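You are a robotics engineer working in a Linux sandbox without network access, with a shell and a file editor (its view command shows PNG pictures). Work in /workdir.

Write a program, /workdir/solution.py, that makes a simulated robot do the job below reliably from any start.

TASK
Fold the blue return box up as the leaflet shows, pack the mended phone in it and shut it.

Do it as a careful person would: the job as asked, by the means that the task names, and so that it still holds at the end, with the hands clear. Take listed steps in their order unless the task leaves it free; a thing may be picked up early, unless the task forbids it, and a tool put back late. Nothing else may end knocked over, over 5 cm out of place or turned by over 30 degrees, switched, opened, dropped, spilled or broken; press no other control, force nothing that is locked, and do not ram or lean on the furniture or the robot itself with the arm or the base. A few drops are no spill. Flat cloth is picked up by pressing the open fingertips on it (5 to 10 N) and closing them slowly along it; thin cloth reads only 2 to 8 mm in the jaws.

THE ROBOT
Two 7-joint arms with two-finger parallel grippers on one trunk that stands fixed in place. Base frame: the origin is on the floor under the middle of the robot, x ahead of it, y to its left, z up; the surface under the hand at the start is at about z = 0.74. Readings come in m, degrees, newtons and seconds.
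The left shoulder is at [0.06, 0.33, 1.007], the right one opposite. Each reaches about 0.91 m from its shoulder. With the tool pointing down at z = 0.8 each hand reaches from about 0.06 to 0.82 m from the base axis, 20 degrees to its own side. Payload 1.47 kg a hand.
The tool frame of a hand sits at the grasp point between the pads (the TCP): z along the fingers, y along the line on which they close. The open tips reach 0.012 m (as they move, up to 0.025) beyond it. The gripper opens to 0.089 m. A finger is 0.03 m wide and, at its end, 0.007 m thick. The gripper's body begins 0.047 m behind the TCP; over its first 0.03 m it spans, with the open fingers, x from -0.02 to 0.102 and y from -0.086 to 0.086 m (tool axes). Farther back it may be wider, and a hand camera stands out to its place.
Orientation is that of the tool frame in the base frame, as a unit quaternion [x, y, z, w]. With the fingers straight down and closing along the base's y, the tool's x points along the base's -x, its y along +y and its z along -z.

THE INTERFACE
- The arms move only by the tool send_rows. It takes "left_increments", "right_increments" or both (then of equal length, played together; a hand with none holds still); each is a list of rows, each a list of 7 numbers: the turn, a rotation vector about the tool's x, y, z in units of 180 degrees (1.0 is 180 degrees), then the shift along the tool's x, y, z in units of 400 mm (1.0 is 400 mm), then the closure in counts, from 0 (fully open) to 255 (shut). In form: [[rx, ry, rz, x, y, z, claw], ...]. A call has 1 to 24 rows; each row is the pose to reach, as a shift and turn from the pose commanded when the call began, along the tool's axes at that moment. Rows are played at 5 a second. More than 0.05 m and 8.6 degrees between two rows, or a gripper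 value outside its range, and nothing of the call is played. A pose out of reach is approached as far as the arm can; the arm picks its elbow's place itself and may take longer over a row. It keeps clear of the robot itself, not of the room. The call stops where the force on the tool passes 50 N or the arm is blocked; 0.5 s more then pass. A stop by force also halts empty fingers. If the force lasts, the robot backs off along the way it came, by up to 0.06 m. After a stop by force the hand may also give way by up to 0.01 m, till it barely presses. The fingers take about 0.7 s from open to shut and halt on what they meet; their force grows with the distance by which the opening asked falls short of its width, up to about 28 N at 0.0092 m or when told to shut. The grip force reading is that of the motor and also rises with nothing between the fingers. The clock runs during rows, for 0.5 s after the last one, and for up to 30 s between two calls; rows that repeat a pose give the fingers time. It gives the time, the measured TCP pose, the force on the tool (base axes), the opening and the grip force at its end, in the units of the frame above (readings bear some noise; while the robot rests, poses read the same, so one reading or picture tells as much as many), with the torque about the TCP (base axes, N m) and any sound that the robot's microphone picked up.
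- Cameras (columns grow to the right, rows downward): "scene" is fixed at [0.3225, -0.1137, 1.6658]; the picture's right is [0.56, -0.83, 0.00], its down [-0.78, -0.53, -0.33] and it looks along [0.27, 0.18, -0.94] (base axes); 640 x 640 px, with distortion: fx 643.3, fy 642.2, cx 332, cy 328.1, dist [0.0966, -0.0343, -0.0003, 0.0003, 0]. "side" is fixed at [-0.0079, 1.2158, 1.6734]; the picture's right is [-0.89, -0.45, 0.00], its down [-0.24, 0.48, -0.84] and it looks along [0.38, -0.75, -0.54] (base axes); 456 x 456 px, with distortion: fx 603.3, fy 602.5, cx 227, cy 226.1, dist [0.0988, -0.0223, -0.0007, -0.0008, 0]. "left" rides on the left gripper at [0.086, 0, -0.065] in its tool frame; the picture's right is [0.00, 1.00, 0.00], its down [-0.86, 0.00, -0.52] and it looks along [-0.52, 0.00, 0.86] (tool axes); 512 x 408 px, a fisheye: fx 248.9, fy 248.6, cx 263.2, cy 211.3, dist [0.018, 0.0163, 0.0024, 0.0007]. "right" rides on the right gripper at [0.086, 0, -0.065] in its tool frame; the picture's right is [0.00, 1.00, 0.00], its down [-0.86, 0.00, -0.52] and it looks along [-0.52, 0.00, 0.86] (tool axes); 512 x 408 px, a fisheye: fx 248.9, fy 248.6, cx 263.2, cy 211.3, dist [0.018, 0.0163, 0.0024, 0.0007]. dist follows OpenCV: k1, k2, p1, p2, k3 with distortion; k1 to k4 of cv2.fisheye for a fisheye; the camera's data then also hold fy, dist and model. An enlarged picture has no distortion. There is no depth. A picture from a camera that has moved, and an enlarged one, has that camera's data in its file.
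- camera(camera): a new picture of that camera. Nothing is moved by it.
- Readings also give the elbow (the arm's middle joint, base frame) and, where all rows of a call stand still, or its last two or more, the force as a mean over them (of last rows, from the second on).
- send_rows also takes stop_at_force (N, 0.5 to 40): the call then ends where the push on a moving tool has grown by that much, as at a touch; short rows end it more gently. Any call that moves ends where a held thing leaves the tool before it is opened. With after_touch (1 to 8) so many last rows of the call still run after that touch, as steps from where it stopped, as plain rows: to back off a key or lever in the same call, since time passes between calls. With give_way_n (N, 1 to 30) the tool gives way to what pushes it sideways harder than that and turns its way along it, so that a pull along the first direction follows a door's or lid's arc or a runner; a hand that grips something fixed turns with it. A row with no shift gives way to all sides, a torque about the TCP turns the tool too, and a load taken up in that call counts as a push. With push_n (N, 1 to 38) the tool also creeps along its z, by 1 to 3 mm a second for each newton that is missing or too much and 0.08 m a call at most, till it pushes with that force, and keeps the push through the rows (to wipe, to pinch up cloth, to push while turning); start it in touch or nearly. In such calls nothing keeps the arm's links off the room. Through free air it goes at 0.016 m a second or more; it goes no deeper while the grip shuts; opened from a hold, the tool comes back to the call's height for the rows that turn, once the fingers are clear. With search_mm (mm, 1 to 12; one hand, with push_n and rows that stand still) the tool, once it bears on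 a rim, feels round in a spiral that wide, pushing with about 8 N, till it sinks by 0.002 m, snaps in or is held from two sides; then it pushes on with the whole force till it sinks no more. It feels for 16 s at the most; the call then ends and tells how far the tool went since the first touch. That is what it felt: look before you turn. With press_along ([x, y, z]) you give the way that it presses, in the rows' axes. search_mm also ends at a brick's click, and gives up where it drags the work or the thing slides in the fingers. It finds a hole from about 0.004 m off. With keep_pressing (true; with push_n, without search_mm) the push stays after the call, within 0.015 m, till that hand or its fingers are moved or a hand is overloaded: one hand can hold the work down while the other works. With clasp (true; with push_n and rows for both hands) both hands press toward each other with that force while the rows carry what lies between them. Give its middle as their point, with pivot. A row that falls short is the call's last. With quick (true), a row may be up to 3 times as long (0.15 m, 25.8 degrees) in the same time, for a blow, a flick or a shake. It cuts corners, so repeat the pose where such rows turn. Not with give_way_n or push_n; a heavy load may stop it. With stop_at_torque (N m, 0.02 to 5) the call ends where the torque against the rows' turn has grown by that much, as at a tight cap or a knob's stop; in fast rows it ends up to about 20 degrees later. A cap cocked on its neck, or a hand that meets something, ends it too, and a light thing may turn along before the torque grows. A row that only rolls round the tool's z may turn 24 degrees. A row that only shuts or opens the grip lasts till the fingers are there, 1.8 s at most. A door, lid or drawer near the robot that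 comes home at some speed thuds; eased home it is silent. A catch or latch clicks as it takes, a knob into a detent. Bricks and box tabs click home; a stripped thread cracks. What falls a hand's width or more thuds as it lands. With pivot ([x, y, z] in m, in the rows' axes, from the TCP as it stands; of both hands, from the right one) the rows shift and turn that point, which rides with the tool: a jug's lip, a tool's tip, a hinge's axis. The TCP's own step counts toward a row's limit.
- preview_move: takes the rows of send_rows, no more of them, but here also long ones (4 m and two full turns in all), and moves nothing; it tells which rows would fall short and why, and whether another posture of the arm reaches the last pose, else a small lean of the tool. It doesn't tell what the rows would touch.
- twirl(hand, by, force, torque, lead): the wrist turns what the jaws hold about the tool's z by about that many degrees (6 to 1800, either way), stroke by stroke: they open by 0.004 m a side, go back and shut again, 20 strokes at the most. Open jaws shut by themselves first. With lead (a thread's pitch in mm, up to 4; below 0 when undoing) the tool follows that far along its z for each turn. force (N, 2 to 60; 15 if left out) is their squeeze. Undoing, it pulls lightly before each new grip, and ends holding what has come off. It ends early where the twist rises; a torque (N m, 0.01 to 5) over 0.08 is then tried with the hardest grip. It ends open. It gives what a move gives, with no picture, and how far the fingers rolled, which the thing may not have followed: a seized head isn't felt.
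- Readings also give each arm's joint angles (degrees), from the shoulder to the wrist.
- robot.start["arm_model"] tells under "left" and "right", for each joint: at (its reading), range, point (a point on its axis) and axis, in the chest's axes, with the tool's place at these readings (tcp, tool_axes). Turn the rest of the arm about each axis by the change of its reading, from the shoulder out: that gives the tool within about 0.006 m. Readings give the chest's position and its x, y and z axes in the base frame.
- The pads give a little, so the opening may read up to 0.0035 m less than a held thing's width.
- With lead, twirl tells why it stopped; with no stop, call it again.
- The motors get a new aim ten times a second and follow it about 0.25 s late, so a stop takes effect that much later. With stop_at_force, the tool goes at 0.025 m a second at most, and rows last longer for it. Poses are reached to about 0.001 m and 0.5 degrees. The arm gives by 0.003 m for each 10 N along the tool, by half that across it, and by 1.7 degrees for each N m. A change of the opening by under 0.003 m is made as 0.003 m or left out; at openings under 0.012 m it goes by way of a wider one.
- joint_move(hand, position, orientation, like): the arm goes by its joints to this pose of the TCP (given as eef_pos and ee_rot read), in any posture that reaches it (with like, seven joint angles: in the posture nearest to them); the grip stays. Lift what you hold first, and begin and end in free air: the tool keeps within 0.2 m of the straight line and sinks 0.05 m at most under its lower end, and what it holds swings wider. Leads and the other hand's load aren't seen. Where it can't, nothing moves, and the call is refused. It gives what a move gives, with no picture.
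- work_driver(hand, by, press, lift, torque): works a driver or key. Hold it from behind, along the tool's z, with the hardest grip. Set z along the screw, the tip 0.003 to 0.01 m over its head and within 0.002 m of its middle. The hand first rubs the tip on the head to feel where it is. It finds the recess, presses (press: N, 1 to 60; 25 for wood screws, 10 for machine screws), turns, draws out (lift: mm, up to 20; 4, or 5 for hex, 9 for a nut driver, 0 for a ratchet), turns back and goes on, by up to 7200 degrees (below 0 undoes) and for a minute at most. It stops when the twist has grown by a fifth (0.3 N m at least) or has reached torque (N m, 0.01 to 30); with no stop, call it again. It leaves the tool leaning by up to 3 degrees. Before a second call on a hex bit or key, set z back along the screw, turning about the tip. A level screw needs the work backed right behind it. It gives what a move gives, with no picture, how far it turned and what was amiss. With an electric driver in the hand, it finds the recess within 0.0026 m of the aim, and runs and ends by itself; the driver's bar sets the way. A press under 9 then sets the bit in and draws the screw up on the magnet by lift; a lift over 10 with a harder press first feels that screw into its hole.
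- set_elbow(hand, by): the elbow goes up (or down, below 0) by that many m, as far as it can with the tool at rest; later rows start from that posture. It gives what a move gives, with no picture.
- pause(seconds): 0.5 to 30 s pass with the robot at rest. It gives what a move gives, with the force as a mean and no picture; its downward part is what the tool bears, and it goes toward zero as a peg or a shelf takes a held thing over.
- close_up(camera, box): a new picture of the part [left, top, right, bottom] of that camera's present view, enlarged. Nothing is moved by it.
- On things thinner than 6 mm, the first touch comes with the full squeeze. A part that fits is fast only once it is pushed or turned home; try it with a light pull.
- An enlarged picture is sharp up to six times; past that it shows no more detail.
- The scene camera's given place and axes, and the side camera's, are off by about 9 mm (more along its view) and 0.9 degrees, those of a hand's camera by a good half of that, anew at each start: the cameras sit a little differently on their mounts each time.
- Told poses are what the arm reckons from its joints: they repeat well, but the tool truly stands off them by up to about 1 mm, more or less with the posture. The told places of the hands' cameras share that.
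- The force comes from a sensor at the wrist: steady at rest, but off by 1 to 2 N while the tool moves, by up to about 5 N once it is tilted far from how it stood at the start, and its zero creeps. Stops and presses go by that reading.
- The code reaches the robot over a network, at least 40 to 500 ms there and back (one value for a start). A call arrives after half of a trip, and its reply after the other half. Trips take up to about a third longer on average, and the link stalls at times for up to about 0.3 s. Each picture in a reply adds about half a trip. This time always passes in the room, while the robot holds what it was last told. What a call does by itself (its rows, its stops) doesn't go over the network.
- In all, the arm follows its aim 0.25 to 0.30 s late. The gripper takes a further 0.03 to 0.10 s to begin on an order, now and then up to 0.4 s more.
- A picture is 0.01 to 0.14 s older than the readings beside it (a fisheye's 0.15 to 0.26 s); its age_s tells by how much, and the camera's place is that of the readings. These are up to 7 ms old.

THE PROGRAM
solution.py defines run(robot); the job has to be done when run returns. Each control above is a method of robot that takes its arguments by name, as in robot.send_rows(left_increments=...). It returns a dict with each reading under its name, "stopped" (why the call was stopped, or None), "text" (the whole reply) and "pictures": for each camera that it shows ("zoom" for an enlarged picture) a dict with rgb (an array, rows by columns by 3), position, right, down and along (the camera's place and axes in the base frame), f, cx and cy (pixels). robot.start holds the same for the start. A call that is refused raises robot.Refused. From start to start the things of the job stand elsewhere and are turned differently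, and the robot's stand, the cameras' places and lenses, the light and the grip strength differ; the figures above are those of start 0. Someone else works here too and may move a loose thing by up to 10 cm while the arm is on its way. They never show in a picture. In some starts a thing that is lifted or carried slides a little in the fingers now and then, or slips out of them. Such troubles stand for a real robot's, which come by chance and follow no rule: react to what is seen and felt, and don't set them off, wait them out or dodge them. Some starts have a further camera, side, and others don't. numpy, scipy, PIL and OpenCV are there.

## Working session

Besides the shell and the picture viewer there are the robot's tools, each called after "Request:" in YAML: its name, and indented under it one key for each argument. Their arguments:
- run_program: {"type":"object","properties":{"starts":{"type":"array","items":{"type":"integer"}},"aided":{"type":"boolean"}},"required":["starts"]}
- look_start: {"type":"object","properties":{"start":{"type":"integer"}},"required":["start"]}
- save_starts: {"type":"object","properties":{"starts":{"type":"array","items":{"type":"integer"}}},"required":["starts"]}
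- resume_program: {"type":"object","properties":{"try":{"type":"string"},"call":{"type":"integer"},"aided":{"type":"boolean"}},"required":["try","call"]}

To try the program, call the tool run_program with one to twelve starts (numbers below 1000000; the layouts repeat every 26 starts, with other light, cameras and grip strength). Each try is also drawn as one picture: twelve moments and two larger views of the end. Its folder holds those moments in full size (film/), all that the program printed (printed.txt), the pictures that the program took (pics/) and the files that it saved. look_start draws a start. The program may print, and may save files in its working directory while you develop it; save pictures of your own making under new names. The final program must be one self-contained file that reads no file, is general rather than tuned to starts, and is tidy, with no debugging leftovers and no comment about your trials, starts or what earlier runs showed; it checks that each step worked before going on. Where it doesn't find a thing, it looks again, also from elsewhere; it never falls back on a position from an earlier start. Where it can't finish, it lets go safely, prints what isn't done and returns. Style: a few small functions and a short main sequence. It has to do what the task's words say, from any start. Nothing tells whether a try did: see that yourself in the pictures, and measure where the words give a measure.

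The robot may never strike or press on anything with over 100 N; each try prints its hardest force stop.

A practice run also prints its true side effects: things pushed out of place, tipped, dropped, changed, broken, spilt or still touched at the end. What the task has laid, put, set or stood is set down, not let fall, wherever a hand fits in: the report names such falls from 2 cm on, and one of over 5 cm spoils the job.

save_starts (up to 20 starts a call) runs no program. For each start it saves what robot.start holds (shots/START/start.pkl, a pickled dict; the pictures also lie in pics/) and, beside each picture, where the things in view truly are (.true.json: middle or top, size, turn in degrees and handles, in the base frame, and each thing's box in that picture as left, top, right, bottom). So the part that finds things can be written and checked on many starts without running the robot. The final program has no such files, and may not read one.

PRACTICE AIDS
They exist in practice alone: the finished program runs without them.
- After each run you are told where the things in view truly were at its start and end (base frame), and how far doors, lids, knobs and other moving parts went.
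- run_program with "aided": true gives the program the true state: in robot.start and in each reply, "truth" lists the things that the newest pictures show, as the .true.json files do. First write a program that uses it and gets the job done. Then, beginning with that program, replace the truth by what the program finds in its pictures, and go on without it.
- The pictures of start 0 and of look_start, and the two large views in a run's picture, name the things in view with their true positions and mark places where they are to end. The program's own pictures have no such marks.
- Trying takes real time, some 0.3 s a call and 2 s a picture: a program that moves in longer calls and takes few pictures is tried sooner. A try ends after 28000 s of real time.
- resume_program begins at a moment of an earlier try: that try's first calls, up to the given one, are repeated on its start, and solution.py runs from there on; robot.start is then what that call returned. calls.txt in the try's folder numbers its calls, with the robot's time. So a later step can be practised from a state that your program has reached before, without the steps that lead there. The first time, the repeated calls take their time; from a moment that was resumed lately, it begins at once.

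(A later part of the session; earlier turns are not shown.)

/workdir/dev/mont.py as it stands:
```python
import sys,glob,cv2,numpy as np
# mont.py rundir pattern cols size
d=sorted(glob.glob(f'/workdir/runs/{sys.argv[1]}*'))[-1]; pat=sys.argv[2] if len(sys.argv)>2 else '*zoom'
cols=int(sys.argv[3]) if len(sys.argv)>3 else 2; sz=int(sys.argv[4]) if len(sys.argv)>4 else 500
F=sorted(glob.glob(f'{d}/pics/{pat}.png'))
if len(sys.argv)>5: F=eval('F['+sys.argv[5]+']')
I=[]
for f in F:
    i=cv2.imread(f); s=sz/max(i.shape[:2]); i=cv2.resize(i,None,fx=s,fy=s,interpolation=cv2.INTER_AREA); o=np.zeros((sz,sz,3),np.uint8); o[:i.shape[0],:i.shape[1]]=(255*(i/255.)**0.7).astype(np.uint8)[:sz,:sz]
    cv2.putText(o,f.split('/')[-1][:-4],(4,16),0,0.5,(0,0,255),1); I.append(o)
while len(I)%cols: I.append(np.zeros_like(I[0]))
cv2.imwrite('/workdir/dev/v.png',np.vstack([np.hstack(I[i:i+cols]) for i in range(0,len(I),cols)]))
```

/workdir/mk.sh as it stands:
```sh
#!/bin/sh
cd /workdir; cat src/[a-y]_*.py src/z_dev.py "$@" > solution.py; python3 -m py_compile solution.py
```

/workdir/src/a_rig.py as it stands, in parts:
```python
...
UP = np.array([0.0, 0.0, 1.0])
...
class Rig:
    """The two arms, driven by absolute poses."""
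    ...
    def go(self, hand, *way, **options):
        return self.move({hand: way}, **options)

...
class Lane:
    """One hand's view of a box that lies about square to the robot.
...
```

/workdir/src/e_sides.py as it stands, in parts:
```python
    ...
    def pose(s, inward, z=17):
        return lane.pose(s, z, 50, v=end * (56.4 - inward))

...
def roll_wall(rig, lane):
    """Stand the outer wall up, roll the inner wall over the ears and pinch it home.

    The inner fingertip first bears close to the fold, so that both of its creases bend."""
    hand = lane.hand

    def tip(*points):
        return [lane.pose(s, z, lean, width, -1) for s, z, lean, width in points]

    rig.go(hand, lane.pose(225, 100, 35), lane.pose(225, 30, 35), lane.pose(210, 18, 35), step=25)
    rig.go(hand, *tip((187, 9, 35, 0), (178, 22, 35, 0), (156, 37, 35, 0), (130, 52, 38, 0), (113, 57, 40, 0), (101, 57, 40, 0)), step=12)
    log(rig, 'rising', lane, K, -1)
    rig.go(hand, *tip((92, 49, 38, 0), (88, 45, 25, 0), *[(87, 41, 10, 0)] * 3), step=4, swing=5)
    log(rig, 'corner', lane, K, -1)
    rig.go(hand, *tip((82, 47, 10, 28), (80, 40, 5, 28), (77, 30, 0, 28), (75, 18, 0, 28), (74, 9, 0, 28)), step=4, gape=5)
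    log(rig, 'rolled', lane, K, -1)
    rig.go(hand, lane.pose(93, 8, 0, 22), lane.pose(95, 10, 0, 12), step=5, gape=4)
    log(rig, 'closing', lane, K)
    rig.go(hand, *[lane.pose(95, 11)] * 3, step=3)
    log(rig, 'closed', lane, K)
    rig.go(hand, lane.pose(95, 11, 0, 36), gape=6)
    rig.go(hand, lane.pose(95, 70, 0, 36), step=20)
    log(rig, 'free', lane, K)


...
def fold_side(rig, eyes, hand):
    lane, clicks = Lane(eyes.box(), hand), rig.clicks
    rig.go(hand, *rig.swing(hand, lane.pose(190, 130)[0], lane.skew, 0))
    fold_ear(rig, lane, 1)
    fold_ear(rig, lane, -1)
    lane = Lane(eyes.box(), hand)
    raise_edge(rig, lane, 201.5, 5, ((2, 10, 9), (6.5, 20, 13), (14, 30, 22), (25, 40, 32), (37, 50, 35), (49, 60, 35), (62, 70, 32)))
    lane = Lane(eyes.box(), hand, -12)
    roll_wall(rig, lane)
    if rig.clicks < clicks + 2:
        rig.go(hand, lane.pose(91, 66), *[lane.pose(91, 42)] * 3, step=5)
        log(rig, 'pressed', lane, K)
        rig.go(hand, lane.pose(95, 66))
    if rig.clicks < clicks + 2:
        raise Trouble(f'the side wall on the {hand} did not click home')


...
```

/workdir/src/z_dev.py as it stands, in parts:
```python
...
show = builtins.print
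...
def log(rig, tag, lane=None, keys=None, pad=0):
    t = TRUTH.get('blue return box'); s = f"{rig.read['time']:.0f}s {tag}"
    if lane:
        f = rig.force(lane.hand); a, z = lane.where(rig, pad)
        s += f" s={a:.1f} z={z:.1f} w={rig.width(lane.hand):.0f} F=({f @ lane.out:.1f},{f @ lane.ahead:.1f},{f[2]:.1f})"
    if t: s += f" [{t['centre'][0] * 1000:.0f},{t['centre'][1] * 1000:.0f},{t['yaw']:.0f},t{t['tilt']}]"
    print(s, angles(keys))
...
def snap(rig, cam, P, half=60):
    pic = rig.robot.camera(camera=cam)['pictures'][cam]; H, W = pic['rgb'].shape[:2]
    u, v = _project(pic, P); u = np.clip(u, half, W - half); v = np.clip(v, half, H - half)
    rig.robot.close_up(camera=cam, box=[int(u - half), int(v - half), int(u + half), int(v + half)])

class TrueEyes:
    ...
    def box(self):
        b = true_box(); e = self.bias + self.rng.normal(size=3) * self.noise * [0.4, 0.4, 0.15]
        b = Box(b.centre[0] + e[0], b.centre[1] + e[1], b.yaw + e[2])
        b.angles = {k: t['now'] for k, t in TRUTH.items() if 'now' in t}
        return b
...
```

```bash
cd /workdir; ls runs; cat runs/057*/printed.txt | tail -60; cat runs/057*/log.txt 2>/dev/null | tail -60
```

```text
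003_start13
004_start6
005_start6
006_start6
007_start6
008_start6
009_start6
010_start6
011_start6
012_start6
013_start6
014_start6
015_start6
016_start6
017_start6
018_start6
019_start6
020_start6
021_start6
022_start6
023_start6
024_start6
025_start6
026_start6
027_start13
027_start6
028_start6
029_start6
030_start6
031_start6
032_start6
033_start6
034_start6
035_start6
036_start6
037_start6
038_start6
039_start6
040_start6
041_start6
042_start6
043_start6
044_start6
045_start6
046_start6
047_start6
048_start6
049_start6
050_start6
051_start6
052_start6
053_start6
054_start6
055_start6
056_start6
057_start6
058_start9
059_start9
060_start9
061_start9
062_start9
063_start15
063_start5
063_start9
064_start5
065_start9
324s look [502,70,91,t0] 
329s rolled s=70.3 z=8.2 w=50 F=(-1.2,0.9,1.3) el=[ 33 126] [502,70,91,t0] fw=89 bw=89 row=89 rwt=98 riw=55
  STOP stopped in row 12 (left hand): the held thing left the tool; the commanded pose is now the measured 
335s closing s=95.0 z=10.1 w=11 F=(-0.0,0.4,-0.1) el=[ 33 126] [502,70,91,t0] fw=89 bw=89 row=90 rwt=79 riw=100
  HEARD 'click, click'
337s closed s=95.2 z=10.0 w=9 F=(0.5,0.1,0.1) el=[ 33 126] [502,70,91,t0] fw=89 bw=89 row=90 rwt=80 riw=100
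341s free s=94.9 z=66.3 w=0 F=(0.3,0.1,0.1) el=[ 33 128] [502,71,91,t0] fw=89 bw=89 row=90 rwt=81 riw=98
343s pressed s=93.5 z=51.3 w=0 F=(0.3,-3.6,12.0) el=[ 33 128] [502,70,91,t0] fw=89 bw=89 row=90 rwt=81 riw=98
345s off s=95.6 z=61.8 w=36 F=(-0.1,0.2,0.0) el=[ 33 128] [502,71,91,t0] fw=89 bw=89 row=90 rwt=81 riw=98
{'stops so far': '1, the hardest at 50 N'}
```

```bash
cd /workdir; cat runs/062_start9/printed.txt | tail -30; echo; tail -42 runs/057_start6/solution.py; echo; tail -32 runs/062_start9/solution.py; grep -n "def roll" -A22 runs/057_start6/solution.py
```

```text
227s look [492,60,90,t0] 
227s rest s=227.6 z=82.4 w=0 F=(0.8,-1.9,2.1) el=[-35 129] [492,60,90,t0] fw=86 bw=90 low=10 lwt=5 liw=25
232s rising s=113.3 z=59.6 w=0 F=(3.0,-2.0,6.2) el=[-34 127] [492,60,90,t0] fw=86 bw=90 low=68 lwt=16 liw=46
234s roll (101, 57) s=100.1 z=61.3 w=0 F=(2.4,-2.5,8.4) el=[-33 127] [492,60,90,t0] fw=86 bw=90 low=81 lwt=16 liw=42
235s roll (96, 53) s=96.5 z=57.3 w=0 F=(5.0,-2.7,8.8) el=[-33 127] [492,60,90,t0] fw=86 bw=90 low=91 lwt=14 liw=35
236s roll (92, 49) s=94.1 z=56.6 w=0 F=(8.4,-5.5,16.7) el=[-33 127] [493,60,90,t0] fw=86 bw=90 low=91 lwt=25 liw=33
237s roll (88, 45) s=89.7 z=53.1 w=0 F=(8.9,-4.2,15.2) el=[-30 127] [493,60,90,t0] fw=86 bw=90 low=91 lwt=71 liw=26
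238s roll (87, 41) s=87.7 z=50.9 w=0 F=(8.6,-3.6,16.7) el=[-27 127] [493,60,90,t0] fw=86 bw=90 low=91 lwt=85 liw=22
241s roll (82, 47) s=80.7 z=49.8 w=28 F=(1.0,-0.3,3.7) el=[-28 127] [493,60,90,t0] fw=86 bw=90 low=90 lwt=73 liw=33
242s roll (80, 40) s=78.0 z=42.3 w=28 F=(0.5,-0.5,3.9) el=[-26 126] [493,60,90,t0] fw=86 bw=90 low=90 lwt=86 liw=38
243s roll (77, 30) s=75.9 z=31.6 w=28 F=(0.2,-0.5,2.5) el=[-25 126] [493,60,90,t0] fw=85 bw=90 low=88 lwt=95 liw=45
245s roll (75, 18) s=73.6 z=19.9 w=29 F=(-0.7,0.0,2.5) el=[-25 125] [493,60,90,t0] fw=86 bw=90 low=88 lwt=97 liw=53
246s roll (74, 9) s=72.6 z=10.6 w=29 F=(-0.3,0.0,1.9) el=[-24 125] [493,60,90,t0] fw=86 bw=90 low=89 lwt=98 liw=57
248s closing s=96.5 z=9.7 w=9 F=(3.4,-0.5,-0.8) el=[-25 125] [493,58,90,t0] fw=86 bw=90 low=90 lwt=71 liw=110
250s closed s=96.3 z=11.0 w=9 F=(3.2,0.0,0.1) el=[-25 125] [493,59,90,t0] fw=86 bw=90 low=90 lwt=79 liw=102
254s free s=95.1 z=71.3 w=36 F=(0.9,-0.5,-0.2) el=[-26 127] [492,58,90,t0] fw=86 bw=90 low=90 lwt=80 liw=99

    return _note(self, reply)
Rig.note = _noted
def true_box():
    t = TRUTH['blue return box']; b = Box(t['centre'][0] * 1000, t['centre'][1] * 1000, t['yaw'])
    if t['tilt'] > 1 and 'back wall' in TRUTH:
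        p = np.array(TRUTH['back wall']['pivot']) * 1000 - b.axes @ [0, 56.4, 0]; b = Box(p[0], p[1], t['yaw'])
    return b
def angles(keys=None):
    A = {''.join(w[0] for w in k.split()): t['now'] for k, t in TRUTH.items() if isinstance(t, dict) and 'now' in t}
    return ' '.join(f'{k}={A[k]:.0f}' for k in (keys.split() if keys else sorted(A)) if k in A)
def log(rig, tag, lane=None, keys=None, pad=0):
    t = TRUTH.get('blue return box'); s = f"{rig.read['time']:.0f}s {tag}"
    if lane:
        f = rig.force(lane.hand); a, z = lane.where(rig, pad)
        s += f" s={a:.1f} z={z:.1f} w={rig.width(lane.hand):.0f} F=({f @ lane.out:.1f},{f @ lane.ahead:.1f},{f[2]:.1f}) el={np.round(np.array(rig.read[lane.hand + '_elbow'])[1:] * 100).astype(int)}"
    if t: s += f" [{t['centre'][0] * 1000:.0f},{t['centre'][1] * 1000:.0f},{t['yaw']:.0f},t{t['tilt']}]"
    print(s, angles(keys))
def _project(pic, P):
    d = np.asarray(P, float) / 1000 - pic['position']; X, Y, Z = d @ pic['right'], d @ pic['down'], d @ pic['along']
    if pic.get('model') == 'fisheye':
        r = np.hypot(X, Y); s = np.arctan2(r, Z) / max(r, 1e-9)
    else: s = 1 / Z
    return pic['f'] * X * s + pic['cx'], pic['f'] * Y * s + pic['cy']
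def snap(rig, cam, P, half=60):
    pic = rig.robot.camera(camera=cam)['pictures'][cam]; H, W = pic['rgb'].shape[:2]
    u, v = _project(pic, P); u = np.clip(u, half, W - half); v = np.clip(v, half, H - half)
    rig.robot.close_up(camera=cam, box=[int(u - half), int(v - half), int(u + half), int(v + half)])

class TrueEyes:
    def __init__(self, rig, edge=320): self.rig, self.edge = rig, edge
    def blank(self):
        self.rig.note(self.rig.robot.camera(camera='scene')) if False else None
        b = true_box(); log(self.rig, 'look', None, 'x'); return b
def run(robot):
    global K
    rig = Rig(robot); K = 'fw bw row rwt riw'; eyes = TrueEyes(rig); rig.aim['right'] = (*rig.pose('right'), 0)
    box = eyes.blank(); lane = Lane(box, 'left'); hand = 'left'
    close_wall(rig, lane)
    rig.go(hand, *[lane.pose(95, 45)] * 3, step=5)
    log(rig, 'pressed', lane, K)
    rig.go(hand, lane.pose(95, 62), lane.pose(95, 62, 0, 36)); log(rig, 'off', lane, K)
    print({k: v for k, v in rig.read.items() if k in ('heard', 'stops so far')})

        b = true_box(); log(self.rig, 'look', None, 'x'); e = self.bias + self.rng.normal(size=3) * self.noise * [0.4, 0.4, 0.15]
        b = Box(b.centre[0] + e[0], b.centre[1] + e[1], b.yaw + e[2])
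        b.angles = {k: t['now'] for k, t in TRUTH.items() if 'now' in t}
        return b
    def phone(self):
        t = TRUTH['mended phone']
        return np.array([*(1000 * np.array(t['centre'][:2])), TABLE]), t['yaw'] + 90


def staged(robot, first=0, last=99, noise=0, aims=None):
    global K
    rig = Rig(robot); eyes = TrueEyes(rig, noise)
    for h, w in (aims or {}).items(): rig.aim[h] = (*rig.pose(h), w)
    lay = eyes.box().at(MIDDLE)[0]
    near, far = (np.clip(500, lay - 83, lay - 53), np.clip(500, lay - 83, lay + 10)) if first < 2 else (lay, lay)
    steps = [('x', lambda: [park(rig, h) for h in SIDE]), ('x', lambda: clear_phone(rig, eyes, near)), ('x', lambda: square_up(rig, eyes, near)),
             ('fw lfe', lambda: raise_front(rig, eyes)), ('fw bw l', lambda: raise_back(rig, eyes)),
             ('fw bw lfe lbe low lwt liw rfe rbe row rwt riw', lambda: fold_sides(rig, eyes, far)),
             ('l tf llw rlw', lambda: fold_lid_parts(rig, eyes)), ('l tf', lambda: pack_phone(rig, eyes, far)),
             ('l tf llw rlw', lambda: lift_lid(rig, eyes.box())), ('fw l tf llw rlw', lambda: tuck_flap(rig, eyes.box()))]
    for i, (K, step) in enumerate(steps):
        if first <= i <= last:
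            try: step()
            except Trouble as e:
                print('TROUBLE', e); break
            print(f'== {i} done {rig.read["time"]:.0f}s', angles(K))
    log(rig, 'END')
def run(robot):
    global K
    rig = Rig(robot); eyes = TrueEyes(rig); rig.aim['left'] = (*rig.pose('left'), 0); K = 'fw bw low lwt liw'
    lane = Lane(eyes.box(), 'right', -12); log(rig, 'rest', lane, K)
    roll_wall(rig, lane)
390:def roll_pose(lane, wall, fold, radius, lean, width, pitch=0):
391-    """The pose in which the inner fingertip bears on the inner wall, for these angles of the outer wall and the fold."""
392-    point = np.array([98.3, 1.5])
393-    for length, angle in ((47.9, wall), (7, wall + fold / 2), (radius, wall + fold)):
394-        point = point + length * np.array([cos(angle), sin(angle)])
395-    slope = wall + fold
396-    lead = 1.5 + 6.5 * max(sin(slope + lean), 0) + 15 * sin(pitch) * max(-cos(slope), 0)
397-    return lane.pose(point[0] + lead * sin(slope), point[1] - lead * cos(slope), lean, width, -1, pitch=pitch)
398-
399-
400:def roll_wall(rig, lane):
401-    """Stand the outer wall up, roll the inner wall over the ears and pinch it home."""
402-    hand = lane.hand
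403-    rig.go(hand, lane.pose(225, 100, 35), lane.pose(225, 30, 35), lane.pose(210, 18, 35), step=25)
404-    rig.go(hand, *[roll_pose(lane, *p, 0) for p in ((0, 22, 30, 35), (10, 32, 30, 35), (25, 45, 30, 35), (45, 55, 30, 35), (62, 62, 30, 30),
405-                                                    (75, 68, 31, 20), (79, 77, 32, 15), (78, 88, 32, 10))], step=12)
406-    log(rig, 'up', lane, K, -1)
407-    close_wall(rig, lane)
408-
409-
410-def close_wall(rig, lane):
411-    hand = lane.hand
412-    rig.go(hand, roll_pose(lane, 78, 98, 33, 10, 52), gape=5)
413-    rig.go(hand, *[roll_pose(lane, *p) for p in ((78, 112, 33, 5, 52), (78, 128, 33, 5, 52), (79, 142, 33, 0, 52))],
414-           *[lane.pose(s, z, 0, 50, -1) for s, z in ((73, 22), (71, 14), (71, 9))], step=8, gape=5)
415-    log(rig, 'rolled', lane, K, -1)
416-    rig.go(hand, lane.pose(95, 8, 0, 36), lane.pose(95, 8, 0, 24), lane.pose(95, 10, 0, 12), step=5, gape=4)
417-    log(rig, 'closing', lane, K)
418-    rig.go(hand, *[lane.pose(95, 11)] * 3, step=3)
419-    log(rig, 'closed', lane, K)
420-    rig.go(hand, lane.pose(95, 11, 0, 36), gape=6)
421-    rig.go(hand, lane.pose(95, 70, 0, 36), lane.pose(95, 66), step=20)
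422-    log(rig, 'free', lane, K)
```

```bash
cd /workdir; python3 - <<'E'
import re
s=open('src/e_sides.py').read()
old=s[s.index("    rig.go(hand, *tip((82, 47, 10, 28)"):s.index("    log(rig, 'closing', lane, K)")]
new='''    rig.go(hand, *tip((85, 46, 0, 0), (83, 49, -8, 8), (81, 49, -8, 32), (78, 45, -5, 46)), step=4, gape=5)
    log(rig, 'astride', lane, K, -1)
    rig.go(hand, *tip((76, 33, 0, 46), (73, 22, 0, 46), (71, 9, 0, 46)), step=5)
    log(rig, 'rolled', lane, K, -1)
    rig.go(hand, lane.pose(94, 8, 0, 36), lane.pose(95, 8, 0, 24), lane.pose(95, 10, 0, 12), step=5, gape=4)
'''
s=s.replace(old,new); open('src/e_sides.py','w').write(s)
E
cat > dev/x3.py <<'E'
def run(robot):
    global K
    rig = Rig(robot); eyes = TrueEyes(rig); rig.aim['left'] = (*rig.pose('left'), 0); K = 'fw bw low lwt liw'
    lane = Lane(eyes.box(), 'right', -12); log(rig, 'rest', lane, K)
    roll_wall(rig, lane)
    show(open('log.txt').read())
E
./mk.sh dev/x3.py
```

```text
(no output)
```

Request:
resume_program:
  try: "065_start9"
  call: 94
  aided: true

```text
start 9: the program ran to its end; ended at 257 s after 9 calls; force stops 0; side effects: return box back is still touched; return box right back ear is still touched; picture: runs/066_start9/film.png
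truly, at the start (base frame, m): blue return box middle [0.54, 0.083, 0.741], turned 2.0 degrees; mended phone middle [0.6, -0.204, 0.748], turned -167.0 degrees; blue return box inside top [0.54, 0.087, 0.743], turned 2.0 degrees; blue return box left back ear middle [0.418, 0.157, 0.741], turned to 0.0 degrees (shut 90.0, open 0.0); blue return box left lid wing middle [0.429, 0.24, 0.741], turned to 0.0 degrees (shut 90.0, open 0.0); blue return box left front ear middle [0.424, -0.001, 0.741], turned to -0.0 degrees (shut 90.0, open 0.0); blue return box left outer wall middle [0.418, 0.078, 0.741], turned to 0.0 degrees (shut 90.0, open 0.0); blue return box left wall top middle [0.39, 0.077, 0.741], turned to 0.0 degrees (shut 90.0, open 0.0); blue return box back wall middle [0.537, 0.164, 0.741], turned to -0.0 degrees (shut 90.0, open 0.0); blue return box lid middle [0.534, 0.242, 0.741], turned to -0.0 degrees (shut 90.0, open 0.0); blue return box left inner wall middle [0.363, 0.076, 0.741], turned to 0.0 degrees (shut 90.0, open 0.0); blue return box tuck flap middle [0.531, 0.318, 0.741], turned to -0.0 degrees (shut 90.0, open 0.0); blue return box front wall middle [0.543, 0.003, 0.741], turned to 0.0 degrees (shut 90.0, open 0.0); blue return box right lid wing middle [0.638, 0.248, 0.741], turned to 0.0 degrees (shut 90.0, open 0.0); blue return box right back ear middle [0.656, 0.167, 0.741], turned to 0.0 degrees (shut 90.0, open 0.0); blue return box right outer wall middle [0.662, 0.088, 0.741], turned to 0.0 degrees (shut 90.0, open 0.0)
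truly, at the end (base frame, m): blue return box middle [0.501, 0.065, 0.742], turned 90.0 degrees; mended phone middle [0.505, -0.296, 0.748], turned -90.0 degrees; blue return box inside top [0.497, 0.065, 0.743], turned 90.0 degrees; blue return box right back ear middle [0.446, 0.185, 0.764], turned to 0.1 degrees (shut 90.0, open 0.0); blue return box left inner wall middle [0.5, -0.042, 0.799], turned to 35.9 degrees (shut 90.0, open 0.0); blue return box left wall top middle [0.5, -0.063, 0.782], turned to 57.2 degrees (shut 90.0, open 0.0); blue return box right outer wall middle [0.502, 0.187, 0.742], turned to 0.8 degrees (shut 90.0, open 0.0); blue return box left lid wing middle [0.423, -0.039, 0.843], turned to 0.3 degrees (shut 90.0, open 0.0); blue return box left back ear middle [0.468, -0.031, 0.765], turned to 86.4 degrees (shut 90.0, open 0.0); blue return box right lid wing middle [0.425, 0.17, 0.842], turned to 0.3 degrees (shut 90.0, open 0.0); blue return box left outer wall middle [0.5, -0.049, 0.761], turned to 51.1 degrees (shut 90.0, open 0.0); blue return box right wall top middle [0.502, 0.215, 0.742], turned to -0.0 degrees (shut 90.0, open 0.0); blue return box left front ear middle [0.534, -0.033, 0.766], turned to 83.6 degrees (shut 90.0, open 0.0); blue return box right inner wall middle [0.503, 0.241, 0.742], turned to -0.0 degrees (shut 90.0, open 0.0); blue return box back wall middle [0.445, 0.065, 0.766], turned to 89.7 degrees (shut 90.0, open 0.0); blue return box lid middle [0.425, 0.065, 0.841], turned to -20.7 degrees (shut 90.0, open 0.0)
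truly, parts that move: blue return box left back ear turns from 90 (shut) to 0 (open) degrees: 0 at the start, -0.7 to 145.3 on the way, 86.4 at the end; blue return box left lid wing turns from 90 (shut) to 0 (open) degrees: 0 at the start, 0 to 0.4 on the way, 0.3 at the end; blue return box left front ear turns from 90 (shut) to 0 (open) degrees: -0 at the start, -0 to 83.6 on the way, 83.6 at the end; blue return box left outer wall turns from 90 (shut) to 0 (open) degrees: 0 at the start, 0 to 91 on the way, 51.1 at the end; blue return box left wall top turns from 90 (shut) to 0 (open) degrees: 0 at the start, 0 to 99.1 on the way, 57.2 at the end; blue return box back wall turns from 90 (shut) to 0 (open) degrees: -0 at the start, -0 to 90.1 on the way, 89.7 at the end; blue return box lid turns from 90 (shut) to 0 (open) degrees: -0 at the start, -21 to -0 on the way, -20.7 at the end; blue return box left inner wall turns from 90 (shut) to 0 (open) degrees: 0 at the start, 0 to 60.5 on the way, 35.9 at the end
232s rest s=228.9 z=83.2 w=0 F=(0.3,-1.7,1.9) [501,67,90,t0] fw=87 bw=90 low=9 lwt=22 liw=7
237s rising s=100.1 z=60.0 w=0 F=(1.9,-2.7,6.0) [502,67,90,t0] fw=87 bw=90 low=79 lwt=43 liw=14
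241s corner s=88.1 z=50.7 w=0 F=(7.4,-3.1,16.5) [503,68,90,t0] fw=87 bw=90 low=91 lwt=91 liw=8
244s astride s=77.4 z=47.0 w=46 F=(0.6,-0.4,2.6) [502,68,90,t0] fw=87 bw=90 low=89 lwt=92 liw=14
246s rolled s=65.0 z=16.2 w=49 F=(-4.2,-0.1,6.9) [502,67,90,t0] fw=86 bw=90 low=90 lwt=99 liw=57
250s closing s=88.4 z=19.8 w=32 F=(-3.7,-3.0,13.0) [502,65,90,t0] fw=86 bw=90 low=89 lwt=98 liw=60
252s closed s=88.7 z=20.2 w=32 F=(-3.4,-3.5,13.8) [502,65,90,t0] fw=86 bw=90 low=89 lwt=98 liw=60
256s free s=94.9 z=70.5 w=36 F=(0.5,0.0,0.2) [501,65,90,t0] fw=86 bw=90 low=51 lwt=57 liw=36
```

Request:
resume_program:
  try: "060_start9"
  call: 93
  aided: true

```text
start 9: the program ran to its end; ended at 252 s after 9 calls; force stops 0; side effects: return box back is still touched; return box right back ear is still touched; picture: runs/067_start9/film.png
truly, at the start (base frame, m): blue return box middle [0.54, 0.083, 0.741], turned 2.0 degrees; mended phone middle [0.6, -0.204, 0.748], turned -167.0 degrees; blue return box inside top [0.54, 0.087, 0.743], turned 2.0 degrees; blue return box left back ear middle [0.418, 0.157, 0.741], turned to 0.0 degrees (shut 90.0, open 0.0); blue return box left lid wing middle [0.429, 0.24, 0.741], turned to 0.0 degrees (shut 90.0, open 0.0); blue return box left front ear middle [0.424, -0.001, 0.741], turned to -0.0 degrees (shut 90.0, open 0.0); blue return box left outer wall middle [0.418, 0.078, 0.741], turned to 0.0 degrees (shut 90.0, open 0.0); blue return box left wall top middle [0.39, 0.077, 0.741], turned to 0.0 degrees (shut 90.0, open 0.0); blue return box back wall middle [0.537, 0.164, 0.741], turned to -0.0 degrees (shut 90.0, open 0.0); blue return box lid middle [0.534, 0.242, 0.741], turned to -0.0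 degrees (shut 90.0, open 0.0); blue return box left inner wall middle [0.363, 0.076, 0.741], turned to 0.0 degrees (shut 90.0, open 0.0); blue return box tuck flap middle [0.531, 0.318, 0.741], turned to -0.0 degrees (shut 90.0, open 0.0); blue return box front wall middle [0.543, 0.003, 0.741], turned to 0.0 degrees (shut 90.0, open 0.0); blue return box right lid wing middle [0.638, 0.248, 0.741], turned to 0.0 degrees (shut 90.0, open 0.0); blue return box right back ear middle [0.656, 0.167, 0.741], turned to 0.0 degrees (shut 90.0, open 0.0); blue return box right outer wall middle [0.662, 0.088, 0.741], turned to 0.0 degrees (shut 90.0, open 0.0)
truly, at the end (base frame, m): blue return box middle [0.492, 0.058, 0.742], turned 90.0 degrees; mended phone middle [0.505, -0.295, 0.748], turned -90.0 degrees; blue return box inside top [0.488, 0.058, 0.743], turned 90.0 degrees; blue return box right back ear middle [0.436, 0.178, 0.764], turned to 0.1 degrees (shut 90.0, open 0.0); blue return box left wall top middle [0.491, -0.037, 0.791], turned to 70.1 degrees (shut 90.0, open 0.0); blue return box left inner wall middle [0.491, -0.033, 0.769], turned to 106.4 degrees (shut 90.0, open 0.0); blue return box right outer wall middle [0.493, 0.18, 0.742], turned to 0.8 degrees (shut 90.0, open 0.0); blue return box left outer wall middle [0.491, -0.04, 0.766], turned to 89.6 degrees (shut 90.0, open 0.0); blue return box left lid wing middle [0.41, -0.045, 0.841], turned to 0.3 degrees (shut 90.0, open 0.0); blue return box right lid wing middle [0.412, 0.163, 0.841], turned to 0.8 degrees (shut 90.0, open 0.0); blue return box left back ear middle [0.459, -0.037, 0.765], turned to 89.5 degrees (shut 90.0, open 0.0); blue return box right wall top middle [0.493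, 0.208, 0.742], turned to 0.0 degrees (shut 90.0, open 0.0); blue return box left front ear middle [0.525, -0.037, 0.766], turned to 89.5 degrees (shut 90.0, open 0.0); blue return box right inner wall middle [0.493, 0.235, 0.742], turned to 0.0 degrees (shut 90.0, open 0.0); blue return box back wall middle [0.435, 0.058, 0.766], turned to 89.9 degrees (shut 90.0, open 0.0); blue return box lid middle [0.412, 0.059, 0.839], turned to -25.5 degrees (shut 90.0, open 0.0)
truly, parts that move: blue return box left back ear turns from 90 (shut) to 0 (open) degrees: 0 at the start, 0 to 97 on the way, 89.5 at the end; blue return box left lid wing turns from 90 (shut) to 0 (open) degrees: 0 at the start, 0 to 0.3 on the way, 0.3 at the end; blue return box left front ear turns from 90 (shut) to 0 (open) degrees: -0 at the start, -0 to 95.5 on the way, 89.5 at the end; blue return box left outer wall turns from 90 (shut) to 0 (open) degrees: 0 at the start, 0 to 90.8 on the way, 89.6 at the end; blue return box left wall top turns from 90 (shut) to 0 (open) degrees: 0 at the start, 0 to 92.9 on the way, 70.1 at the end; blue return box back wall turns from 90 (shut) to 0 (open) degrees: -0 at the start, -0 to 90 on the way, 89.9 at the end; blue return box lid turns from 90 (shut) to 0 (open) degrees: -0 at the start, -25.5 to -0 on the way, -25.5 at the end; blue return box left inner wall turns from 90 (shut) to 0 (open) degrees: 0 at the start, 0 to 109.9 on the way, 106.4 at the end
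227s rest s=227.6 z=82.4 w=0 F=(0.8,-1.9,2.1) [492,60,90,t0] fw=86 bw=90 low=10 lwt=5 liw=25
233s rising s=100.2 z=61.3 w=0 F=(2.6,-2.2,8.2) [492,60,90,t0] fw=86 bw=90 low=81 lwt=15 liw=43
236s corner s=86.7 z=49.7 w=0 F=(5.9,-2.3,14.0) [493,60,90,t0] fw=86 bw=90 low=91 lwt=93 liw=26
239s astride s=76.3 z=47.4 w=46 F=(-1.6,-0.1,2.3) [493,60,90,t0] fw=86 bw=90 low=74 lwt=77 liw=38
242s rolled s=70.2 z=10.3 w=48 F=(1.0,-0.2,1.7) [492,57,90,t0] fw=86 bw=90 low=89 lwt=71 liw=83
246s closing s=96.4 z=9.7 w=12 F=(3.0,0.7,-0.2) [492,57,90,t0] fw=86 bw=90 low=90 lwt=71 liw=106
248s closed s=97.0 z=9.9 w=9 F=(3.6,0.8,-1.8) [492,58,90,t1] fw=86 bw=90 low=90 lwt=70 liw=110
252s free s=94.7 z=70.7 w=36 F=(0.1,-0.2,0.1) [492,58,90,t0] fw=86 bw=90 low=90 lwt=70 liw=106
```

```bash
cd /workdir; tail -10 runs/066_start9/calls.txt; cat > dev/x3.py <<'E'
def run(robot):
    global K
    rig = Rig(robot); eyes = TrueEyes(rig); K = 'fw bw low lwt liw lfe lbe l llw'
    lane = Lane(eyes.box(), 'right', -12); log(rig, 'rest', lane, K, -1)
    P = lane.pose(85, 20)[0] - 20 * UP
    robot.camera(camera='right'); snap(rig, 'right', P, 110); snap(rig, 'left', P, 70); snap(rig, 'scene', P, 70)
    show(open('log.txt').read(), rig.pose('right'), rig.read['right_torque'], rig.read['right_finger_force'])
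E
./mk.sh dev/x3.py
```

```text
94 231.9 s send_rows
95 233.7 s send_rows
96 237.4 s send_rows
97 240.7 s send_rows
98 244.0 s send_rows
99 246.4 s send_rows
100 250.4 s send_rows
101 251.7 s send_rows
102 255.2 s send_rows
103 256.5 s send_rows
```

Request:
resume_program:
  try: "066_start9"
  call: 99
  aided: true

```text
start 9: the program ran to its end; ended at 248 s after 7 calls; force stops 0; side effects: return box back is still touched; return box right back ear is still touched; return box left inner is still touched; picture: runs/068_start9/film.png
truly, at the start (base frame, m): blue return box middle [0.54, 0.083, 0.741], turned 2.0 degrees; mended phone middle [0.6, -0.204, 0.748], turned -167.0 degrees; blue return box inside top [0.54, 0.087, 0.743], turned 2.0 degrees; blue return box left back ear middle [0.418, 0.157, 0.741], turned to 0.0 degrees (shut 90.0, open 0.0); blue return box left lid wing middle [0.429, 0.24, 0.741], turned to 0.0 degrees (shut 90.0, open 0.0); blue return box left front ear middle [0.424, -0.001, 0.741], turned to -0.0 degrees (shut 90.0, open 0.0); blue return box left outer wall middle [0.418, 0.078, 0.741], turned to 0.0 degrees (shut 90.0, open 0.0); blue return box left wall top middle [0.39, 0.077, 0.741], turned to 0.0 degrees (shut 90.0, open 0.0); blue return box back wall middle [0.537, 0.164, 0.741], turned to -0.0 degrees (shut 90.0, open 0.0); blue return box lid middle [0.534, 0.242, 0.741], turned to -0.0 degrees (shut 90.0, open 0.0); blue return box left inner wall middle [0.363, 0.076, 0.741], turned to 0.0 degrees (shut 90.0, open 0.0); blue return box tuck flap middle [0.531, 0.318, 0.741], turned to -0.0 degrees (shut 90.0, open 0.0); blue return box front wall middle [0.543, 0.003, 0.741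], turned to 0.0 degrees (shut 90.0, open 0.0); blue return box right lid wing middle [0.638, 0.248, 0.741], turned to 0.0 degrees (shut 90.0, open 0.0); blue return box right back ear middle [0.656, 0.167, 0.741], turned to 0.0 degrees (shut 90.0, open 0.0); blue return box right outer wall middle [0.662, 0.088, 0.741], turned to 0.0 degrees (shut 90.0, open 0.0)
truly, at the end (base frame, m): blue return box middle [0.502, 0.066, 0.741], turned 90.0 degrees; mended phone middle [0.505, -0.296, 0.748], turned -90.0 degrees; blue return box inside top [0.498, 0.066, 0.743], turned 90.0 degrees; blue return box left inner wall middle [0.502, -0.016, 0.767], turned to 57.8 degrees (shut 90.0, open 0.0); blue return box left wall top middle [0.502, -0.028, 0.789], turned to 99.0 degrees (shut 90.0, open 0.0); blue return box right back ear middle [0.446, 0.186, 0.764], turned to 0.3 degrees (shut 90.0, open 0.0); blue return box left outer wall middle [0.502, -0.032, 0.766], turned to 89.8 degrees (shut 90.0, open 0.0); blue return box left back ear middle [0.47, -0.029, 0.764], turned to 89.5 degrees (shut 90.0, open 0.0); blue return box left front ear middle [0.535, -0.029, 0.766], turned to 89.5 degrees (shut 90.0, open 0.0); blue return box right outer wall middle [0.502, 0.189, 0.742], turned to 0.7 degrees (shut 90.0, open 0.0); blue return box right lid wing middle [0.425, 0.171, 0.842], turned to 0.3 degrees (shut 90.0, open 0.0); blue return box right wall top middle [0.502, 0.216, 0.742], turned to -0.0 degrees (shut 90.0, open 0.0); blue return box left lid wing middle [0.425, -0.038, 0.842], turned to 0.3 degrees (shut 90.0, open 0.0); blue return box right inner wall middle [0.502, 0.243, 0.742], turned to -0.0 degrees (shut 90.0, open 0.0); blue return box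 back wall middle [0.445, 0.067, 0.766], turned to 89.7 degrees (shut 90.0, open 0.0); blue return box front wall middle [0.56, 0.066, 0.765], turned to 86.2 degrees (shut 90.0, open 0.0)
truly, parts that move: blue return box left back ear turns from 90 (shut) to 0 (open) degrees: 0 at the start, 0 to 101.3 on the way, 89.5 at the end; blue return box left lid wing turns from 90 (shut) to 0 (open) degrees: 0 at the start, 0 to 0.3 on the way, 0.3 at the end; blue return box left front ear turns from 90 (shut) to 0 (open) degrees: -0 at the start, -0 to 99 on the way, 89.5 at the end; blue return box left outer wall turns from 90 (shut) to 0 (open) degrees: 0 at the start, 0 to 91 on the way, 89.8 at the end; blue return box left wall top turns from 90 (shut) to 0 (open) degrees: 0 at the start, 0 to 99.1 on the way, 99 at the end; blue return box back wall turns from 90 (shut) to 0 (open) degrees: -0 at the start, -0 to 89.8 on the way, 89.7 at the end; blue return box lid turns from 90 (shut) to 0 (open) degrees: -0 at the start, -20.6 to -0 on the way, -20.6 at the end; blue return box left inner wall turns from 90 (shut) to 0 (open) degrees: 0 at the start, 0 to 57.8 on the way, 57.8 at the end
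246s rest s=65.1 z=16.1 w=49 F=(-4.2,-0.1,6.9) [502,67,90,t0] fw=86 bw=90 low=90 lwt=99 liw=57 lfe=90 lbe=90
 (array([490.2, -22.9, 778.4]), array([[ 1.,  0.,  0.],
       [ 0., -1.,  0.],
       [ 0., -0., -1.]])) [0.21, 0.02, -0.01] 3.8
```

```bash
cd /workdir; ls runs/068_start9/pics; python3 dev/mont.py 068 '*' 3 450
```

```text
132_right.json
132_right.png
133_right.json
133_right.png
134_zoom.json
134_zoom.png
135_left.json
135_left.png
136_zoom.json
136_zoom.png
137_scene.json
137_scene.png
138_zoom.json
138_zoom.png
```

View /workdir/dev/v.png

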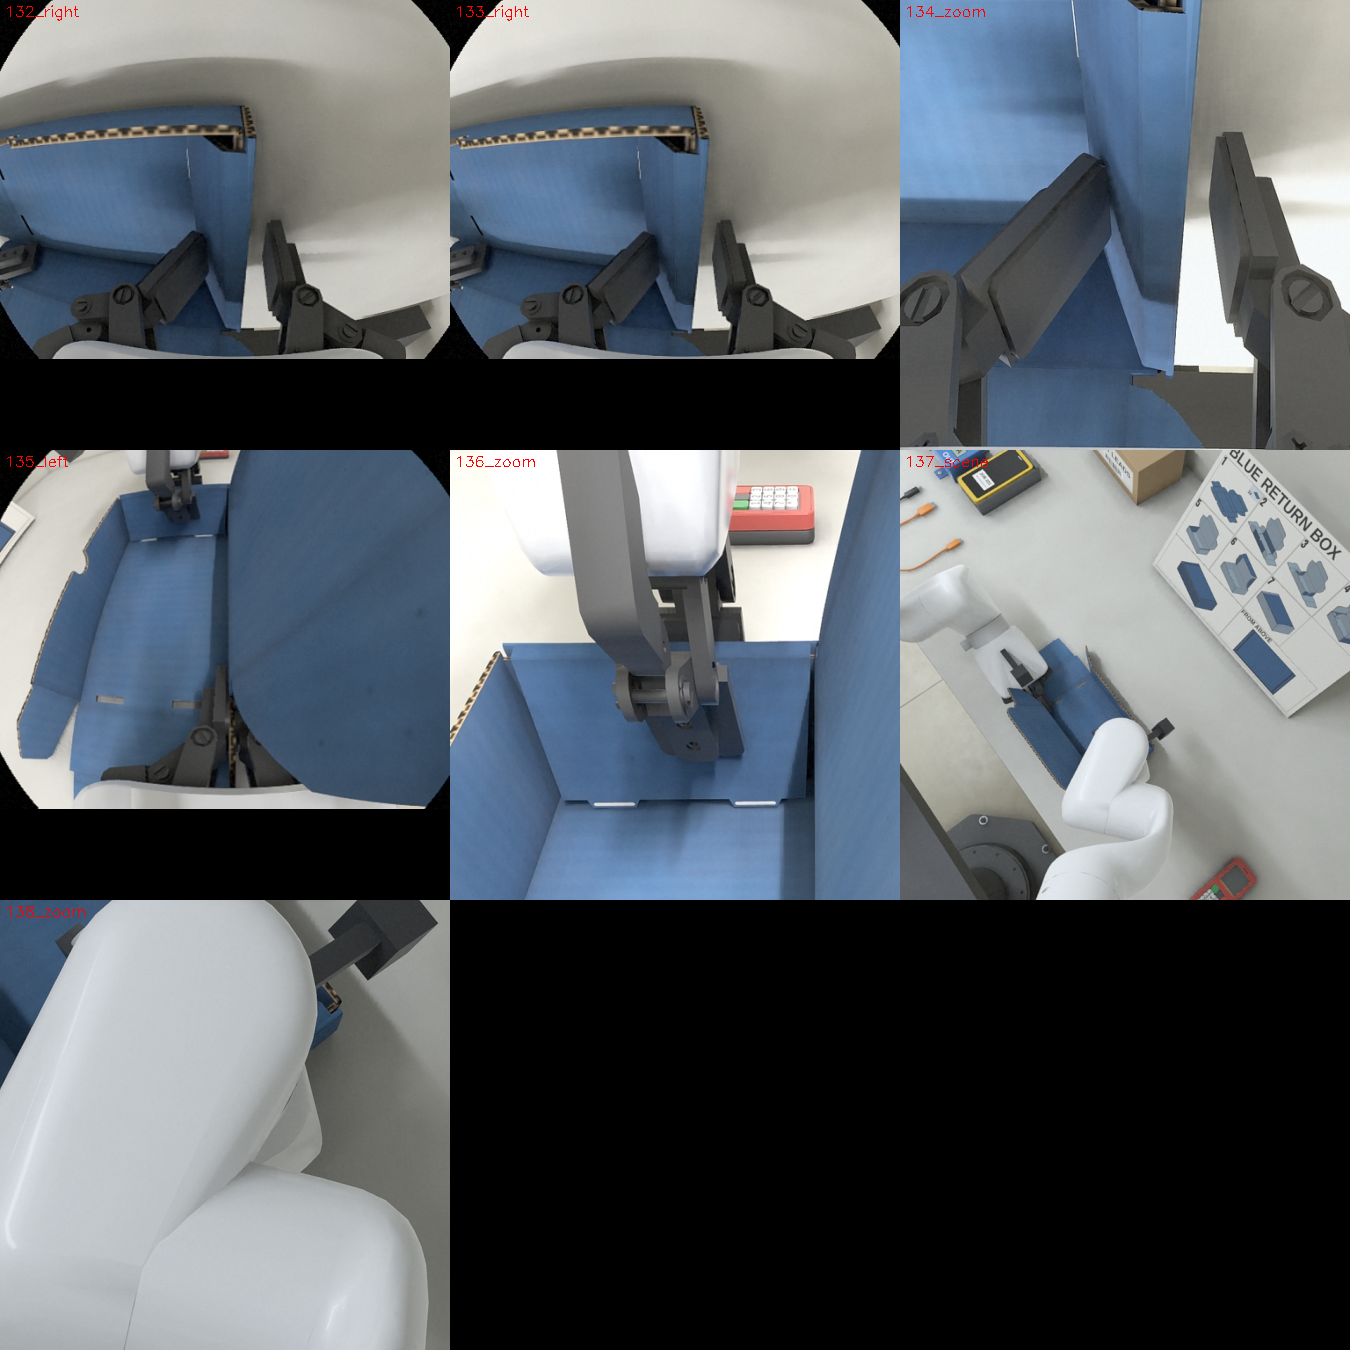

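```bash
cd /workdir; python3 - <<'E'
s=open('src/e_sides.py').read()
old=s[s.index("    rig.go(hand, *tip((85, 46, 0, 0)"):s.index("    log(rig, 'closing', lane, K)")]
new='''    rig.go(hand, *tip((85, 46, 0, 0), (83, 49, -8, 8), (80, 50, -8, 32), (72, 47, 0, 37), (62, 42, 0, 42)), step=4, gape=5)
    log(rig, 'astride', lane, K, -1)
    rig.go(hand, *tip((58, 33, 0, 45), (60, 22, 0, 43)), step=5)
    log(rig, 'half', lane, K, -1)
    rig.go(hand, *tip((65, 14, 0, 39), (69, 9, 0, 35)), step=5)
    log(rig, 'rolled', lane, K, -1)
    rig.go(hand, *tip((77, 8, 0, 28), (83, 8, 0, 21), (89, 10, 0, 12)), step=4, gape=4)
'''
s=s.replace(old,new)
s=s.replace('''    log(rig, 'free', lane, K)

''','''    log(rig, 'free', lane, K)


def press_top(rig, lane):
    rig.go(lane.hand, lane.pose(91, 66), *[lane.pose(91, 42)] * 3, step=5)
    log(rig, 'pressed', lane, K)
    rig.go(lane.hand, lane.pose(95, 66))

''',1)
s=s.replace('''        rig.go(hand, lane.pose(91, 66), *[lane.pose(91, 42)] * 3, step=5)
        log(rig, 'pressed', lane, K)
        rig.go(hand, lane.pose(95, 66))
''','''        press_top(rig, lane)
''')
open('src/e_sides.py','w').write(s)
E
cat > dev/x3.py <<'E'
def run(robot):
    global K
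    rig = Rig(robot); eyes = TrueEyes(rig); rig.aim['left'] = (*rig.pose('left'), 0); K = 'fw bw low lwt liw'
    lane = Lane(eyes.box(), 'right', -12); log(rig, 'rest', lane, K)
    roll_wall(rig, lane)
    if rig.clicks < 2: press_top(rig, lane)
    log(rig, 'end', lane, K)
E
./mk.sh dev/x3.py
```

```text
(no output)
```

Request:
resume_program:
  try: "065_start9"
  call: 94
  aided: true

```text
start 9: the program ran to its end; ended at 259 s after 11 calls; force stops 0; side effects: return box back is still touched; return box right back ear is still touched; picture: runs/069_start9/film.png
truly, at the start (base frame, m): blue return box middle [0.54, 0.083, 0.741], turned 2.0 degrees; mended phone middle [0.6, -0.204, 0.748], turned -167.0 degrees; blue return box inside top [0.54, 0.087, 0.743], turned 2.0 degrees; blue return box left back ear middle [0.418, 0.157, 0.741], turned to 0.0 degrees (shut 90.0, open 0.0); blue return box left lid wing middle [0.429, 0.24, 0.741], turned to 0.0 degrees (shut 90.0, open 0.0); blue return box left front ear middle [0.424, -0.001, 0.741], turned to -0.0 degrees (shut 90.0, open 0.0); blue return box left outer wall middle [0.418, 0.078, 0.741], turned to 0.0 degrees (shut 90.0, open 0.0); blue return box left wall top middle [0.39, 0.077, 0.741], turned to 0.0 degrees (shut 90.0, open 0.0); blue return box back wall middle [0.537, 0.164, 0.741], turned to -0.0 degrees (shut 90.0, open 0.0); blue return box lid middle [0.534, 0.242, 0.741], turned to -0.0 degrees (shut 90.0, open 0.0); blue return box left inner wall middle [0.363, 0.076, 0.741], turned to 0.0 degrees (shut 90.0, open 0.0); blue return box tuck flap middle [0.531, 0.318, 0.741], turned to -0.0 degrees (shut 90.0, open 0.0); blue return box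 front wall middle [0.543, 0.003, 0.741], turned to 0.0 degrees (shut 90.0, open 0.0); blue return box right lid wing middle [0.638, 0.248, 0.741], turned to 0.0 degrees (shut 90.0, open 0.0); blue return box right back ear middle [0.656, 0.167, 0.741], turned to 0.0 degrees (shut 90.0, open 0.0); blue return box right outer wall middle [0.662, 0.088, 0.741], turned to 0.0 degrees (shut 90.0, open 0.0)
truly, at the end (base frame, m): blue return box middle [0.501, 0.066, 0.742], turned 90.0 degrees; mended phone middle [0.505, -0.296, 0.748], turned -90.0 degrees; blue return box inside top [0.497, 0.066, 0.744], turned 90.0 degrees; blue return box right back ear middle [0.445, 0.186, 0.764], turned to 0.0 degrees (shut 90.0, open 0.0); blue return box left wall top middle [0.5, -0.029, 0.792], turned to 81.5 degrees (shut 90.0, open 0.0); blue return box left inner wall middle [0.5, -0.026, 0.768], turned to 97.5 degrees (shut 90.0, open 0.0); blue return box left lid wing middle [0.424, -0.037, 0.844], turned to 0.3 degrees (shut 90.0, open 0.0); blue return box right outer wall middle [0.502, 0.188, 0.742], turned to 0.8 degrees (shut 90.0, open 0.0); blue return box left outer wall middle [0.5, -0.033, 0.767], turned to 89.5 degrees (shut 90.0, open 0.0); blue return box left back ear middle [0.468, -0.029, 0.766], turned to 89.5 degrees (shut 90.0, open 0.0); blue return box right lid wing middle [0.425, 0.171, 0.843], turned to 0.3 degrees (shut 90.0, open 0.0); blue return box right wall top middle [0.502, 0.215, 0.742], turned to -0.0 degrees (shut 90.0, open 0.0); blue return box left front ear middle [0.533, -0.03, 0.767], turned to 89.5 degrees (shut 90.0, open 0.0); blue return box right inner wall middle [0.502, 0.242, 0.742], turned to -0.0 degrees (shut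 90.0, open 0.0); blue return box back wall middle [0.444, 0.066, 0.766], turned to 89.8 degrees (shut 90.0, open 0.0); blue return box lid middle [0.425, 0.067, 0.842], turned to -20.7 degrees (shut 90.0, open 0.0)
truly, parts that move: blue return box left back ear turns from 90 (shut) to 0 (open) degrees: 0 at the start, 0 to 89.8 on the way, 89.5 at the end; blue return box left lid wing turns from 90 (shut) to 0 (open) degrees: 0 at the start, 0 to 0.3 on the way, 0.3 at the end; blue return box left front ear turns from 90 (shut) to 0 (open) degrees: -0 at the start, -0 to 89.8 on the way, 89.5 at the end; blue return box left outer wall turns from 90 (shut) to 0 (open) degrees: 0 at the start, 0 to 90.4 on the way, 89.5 at the end; blue return box left wall top turns from 90 (shut) to 0 (open) degrees: 0 at the start, 0 to 99.1 on the way, 81.5 at the end; blue return box back wall turns from 90 (shut) to 0 (open) degrees: -0 at the start, -0 to 89.9 on the way, 89.8 at the end; blue return box lid turns from 90 (shut) to 0 (open) degrees: -0 at the start, -20.7 to -0 on the way, -20.7 at the end; blue return box left inner wall turns from 90 (shut) to 0 (open) degrees: 0 at the start, 0 to 99.1 on the way, 97.5 at the end
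```

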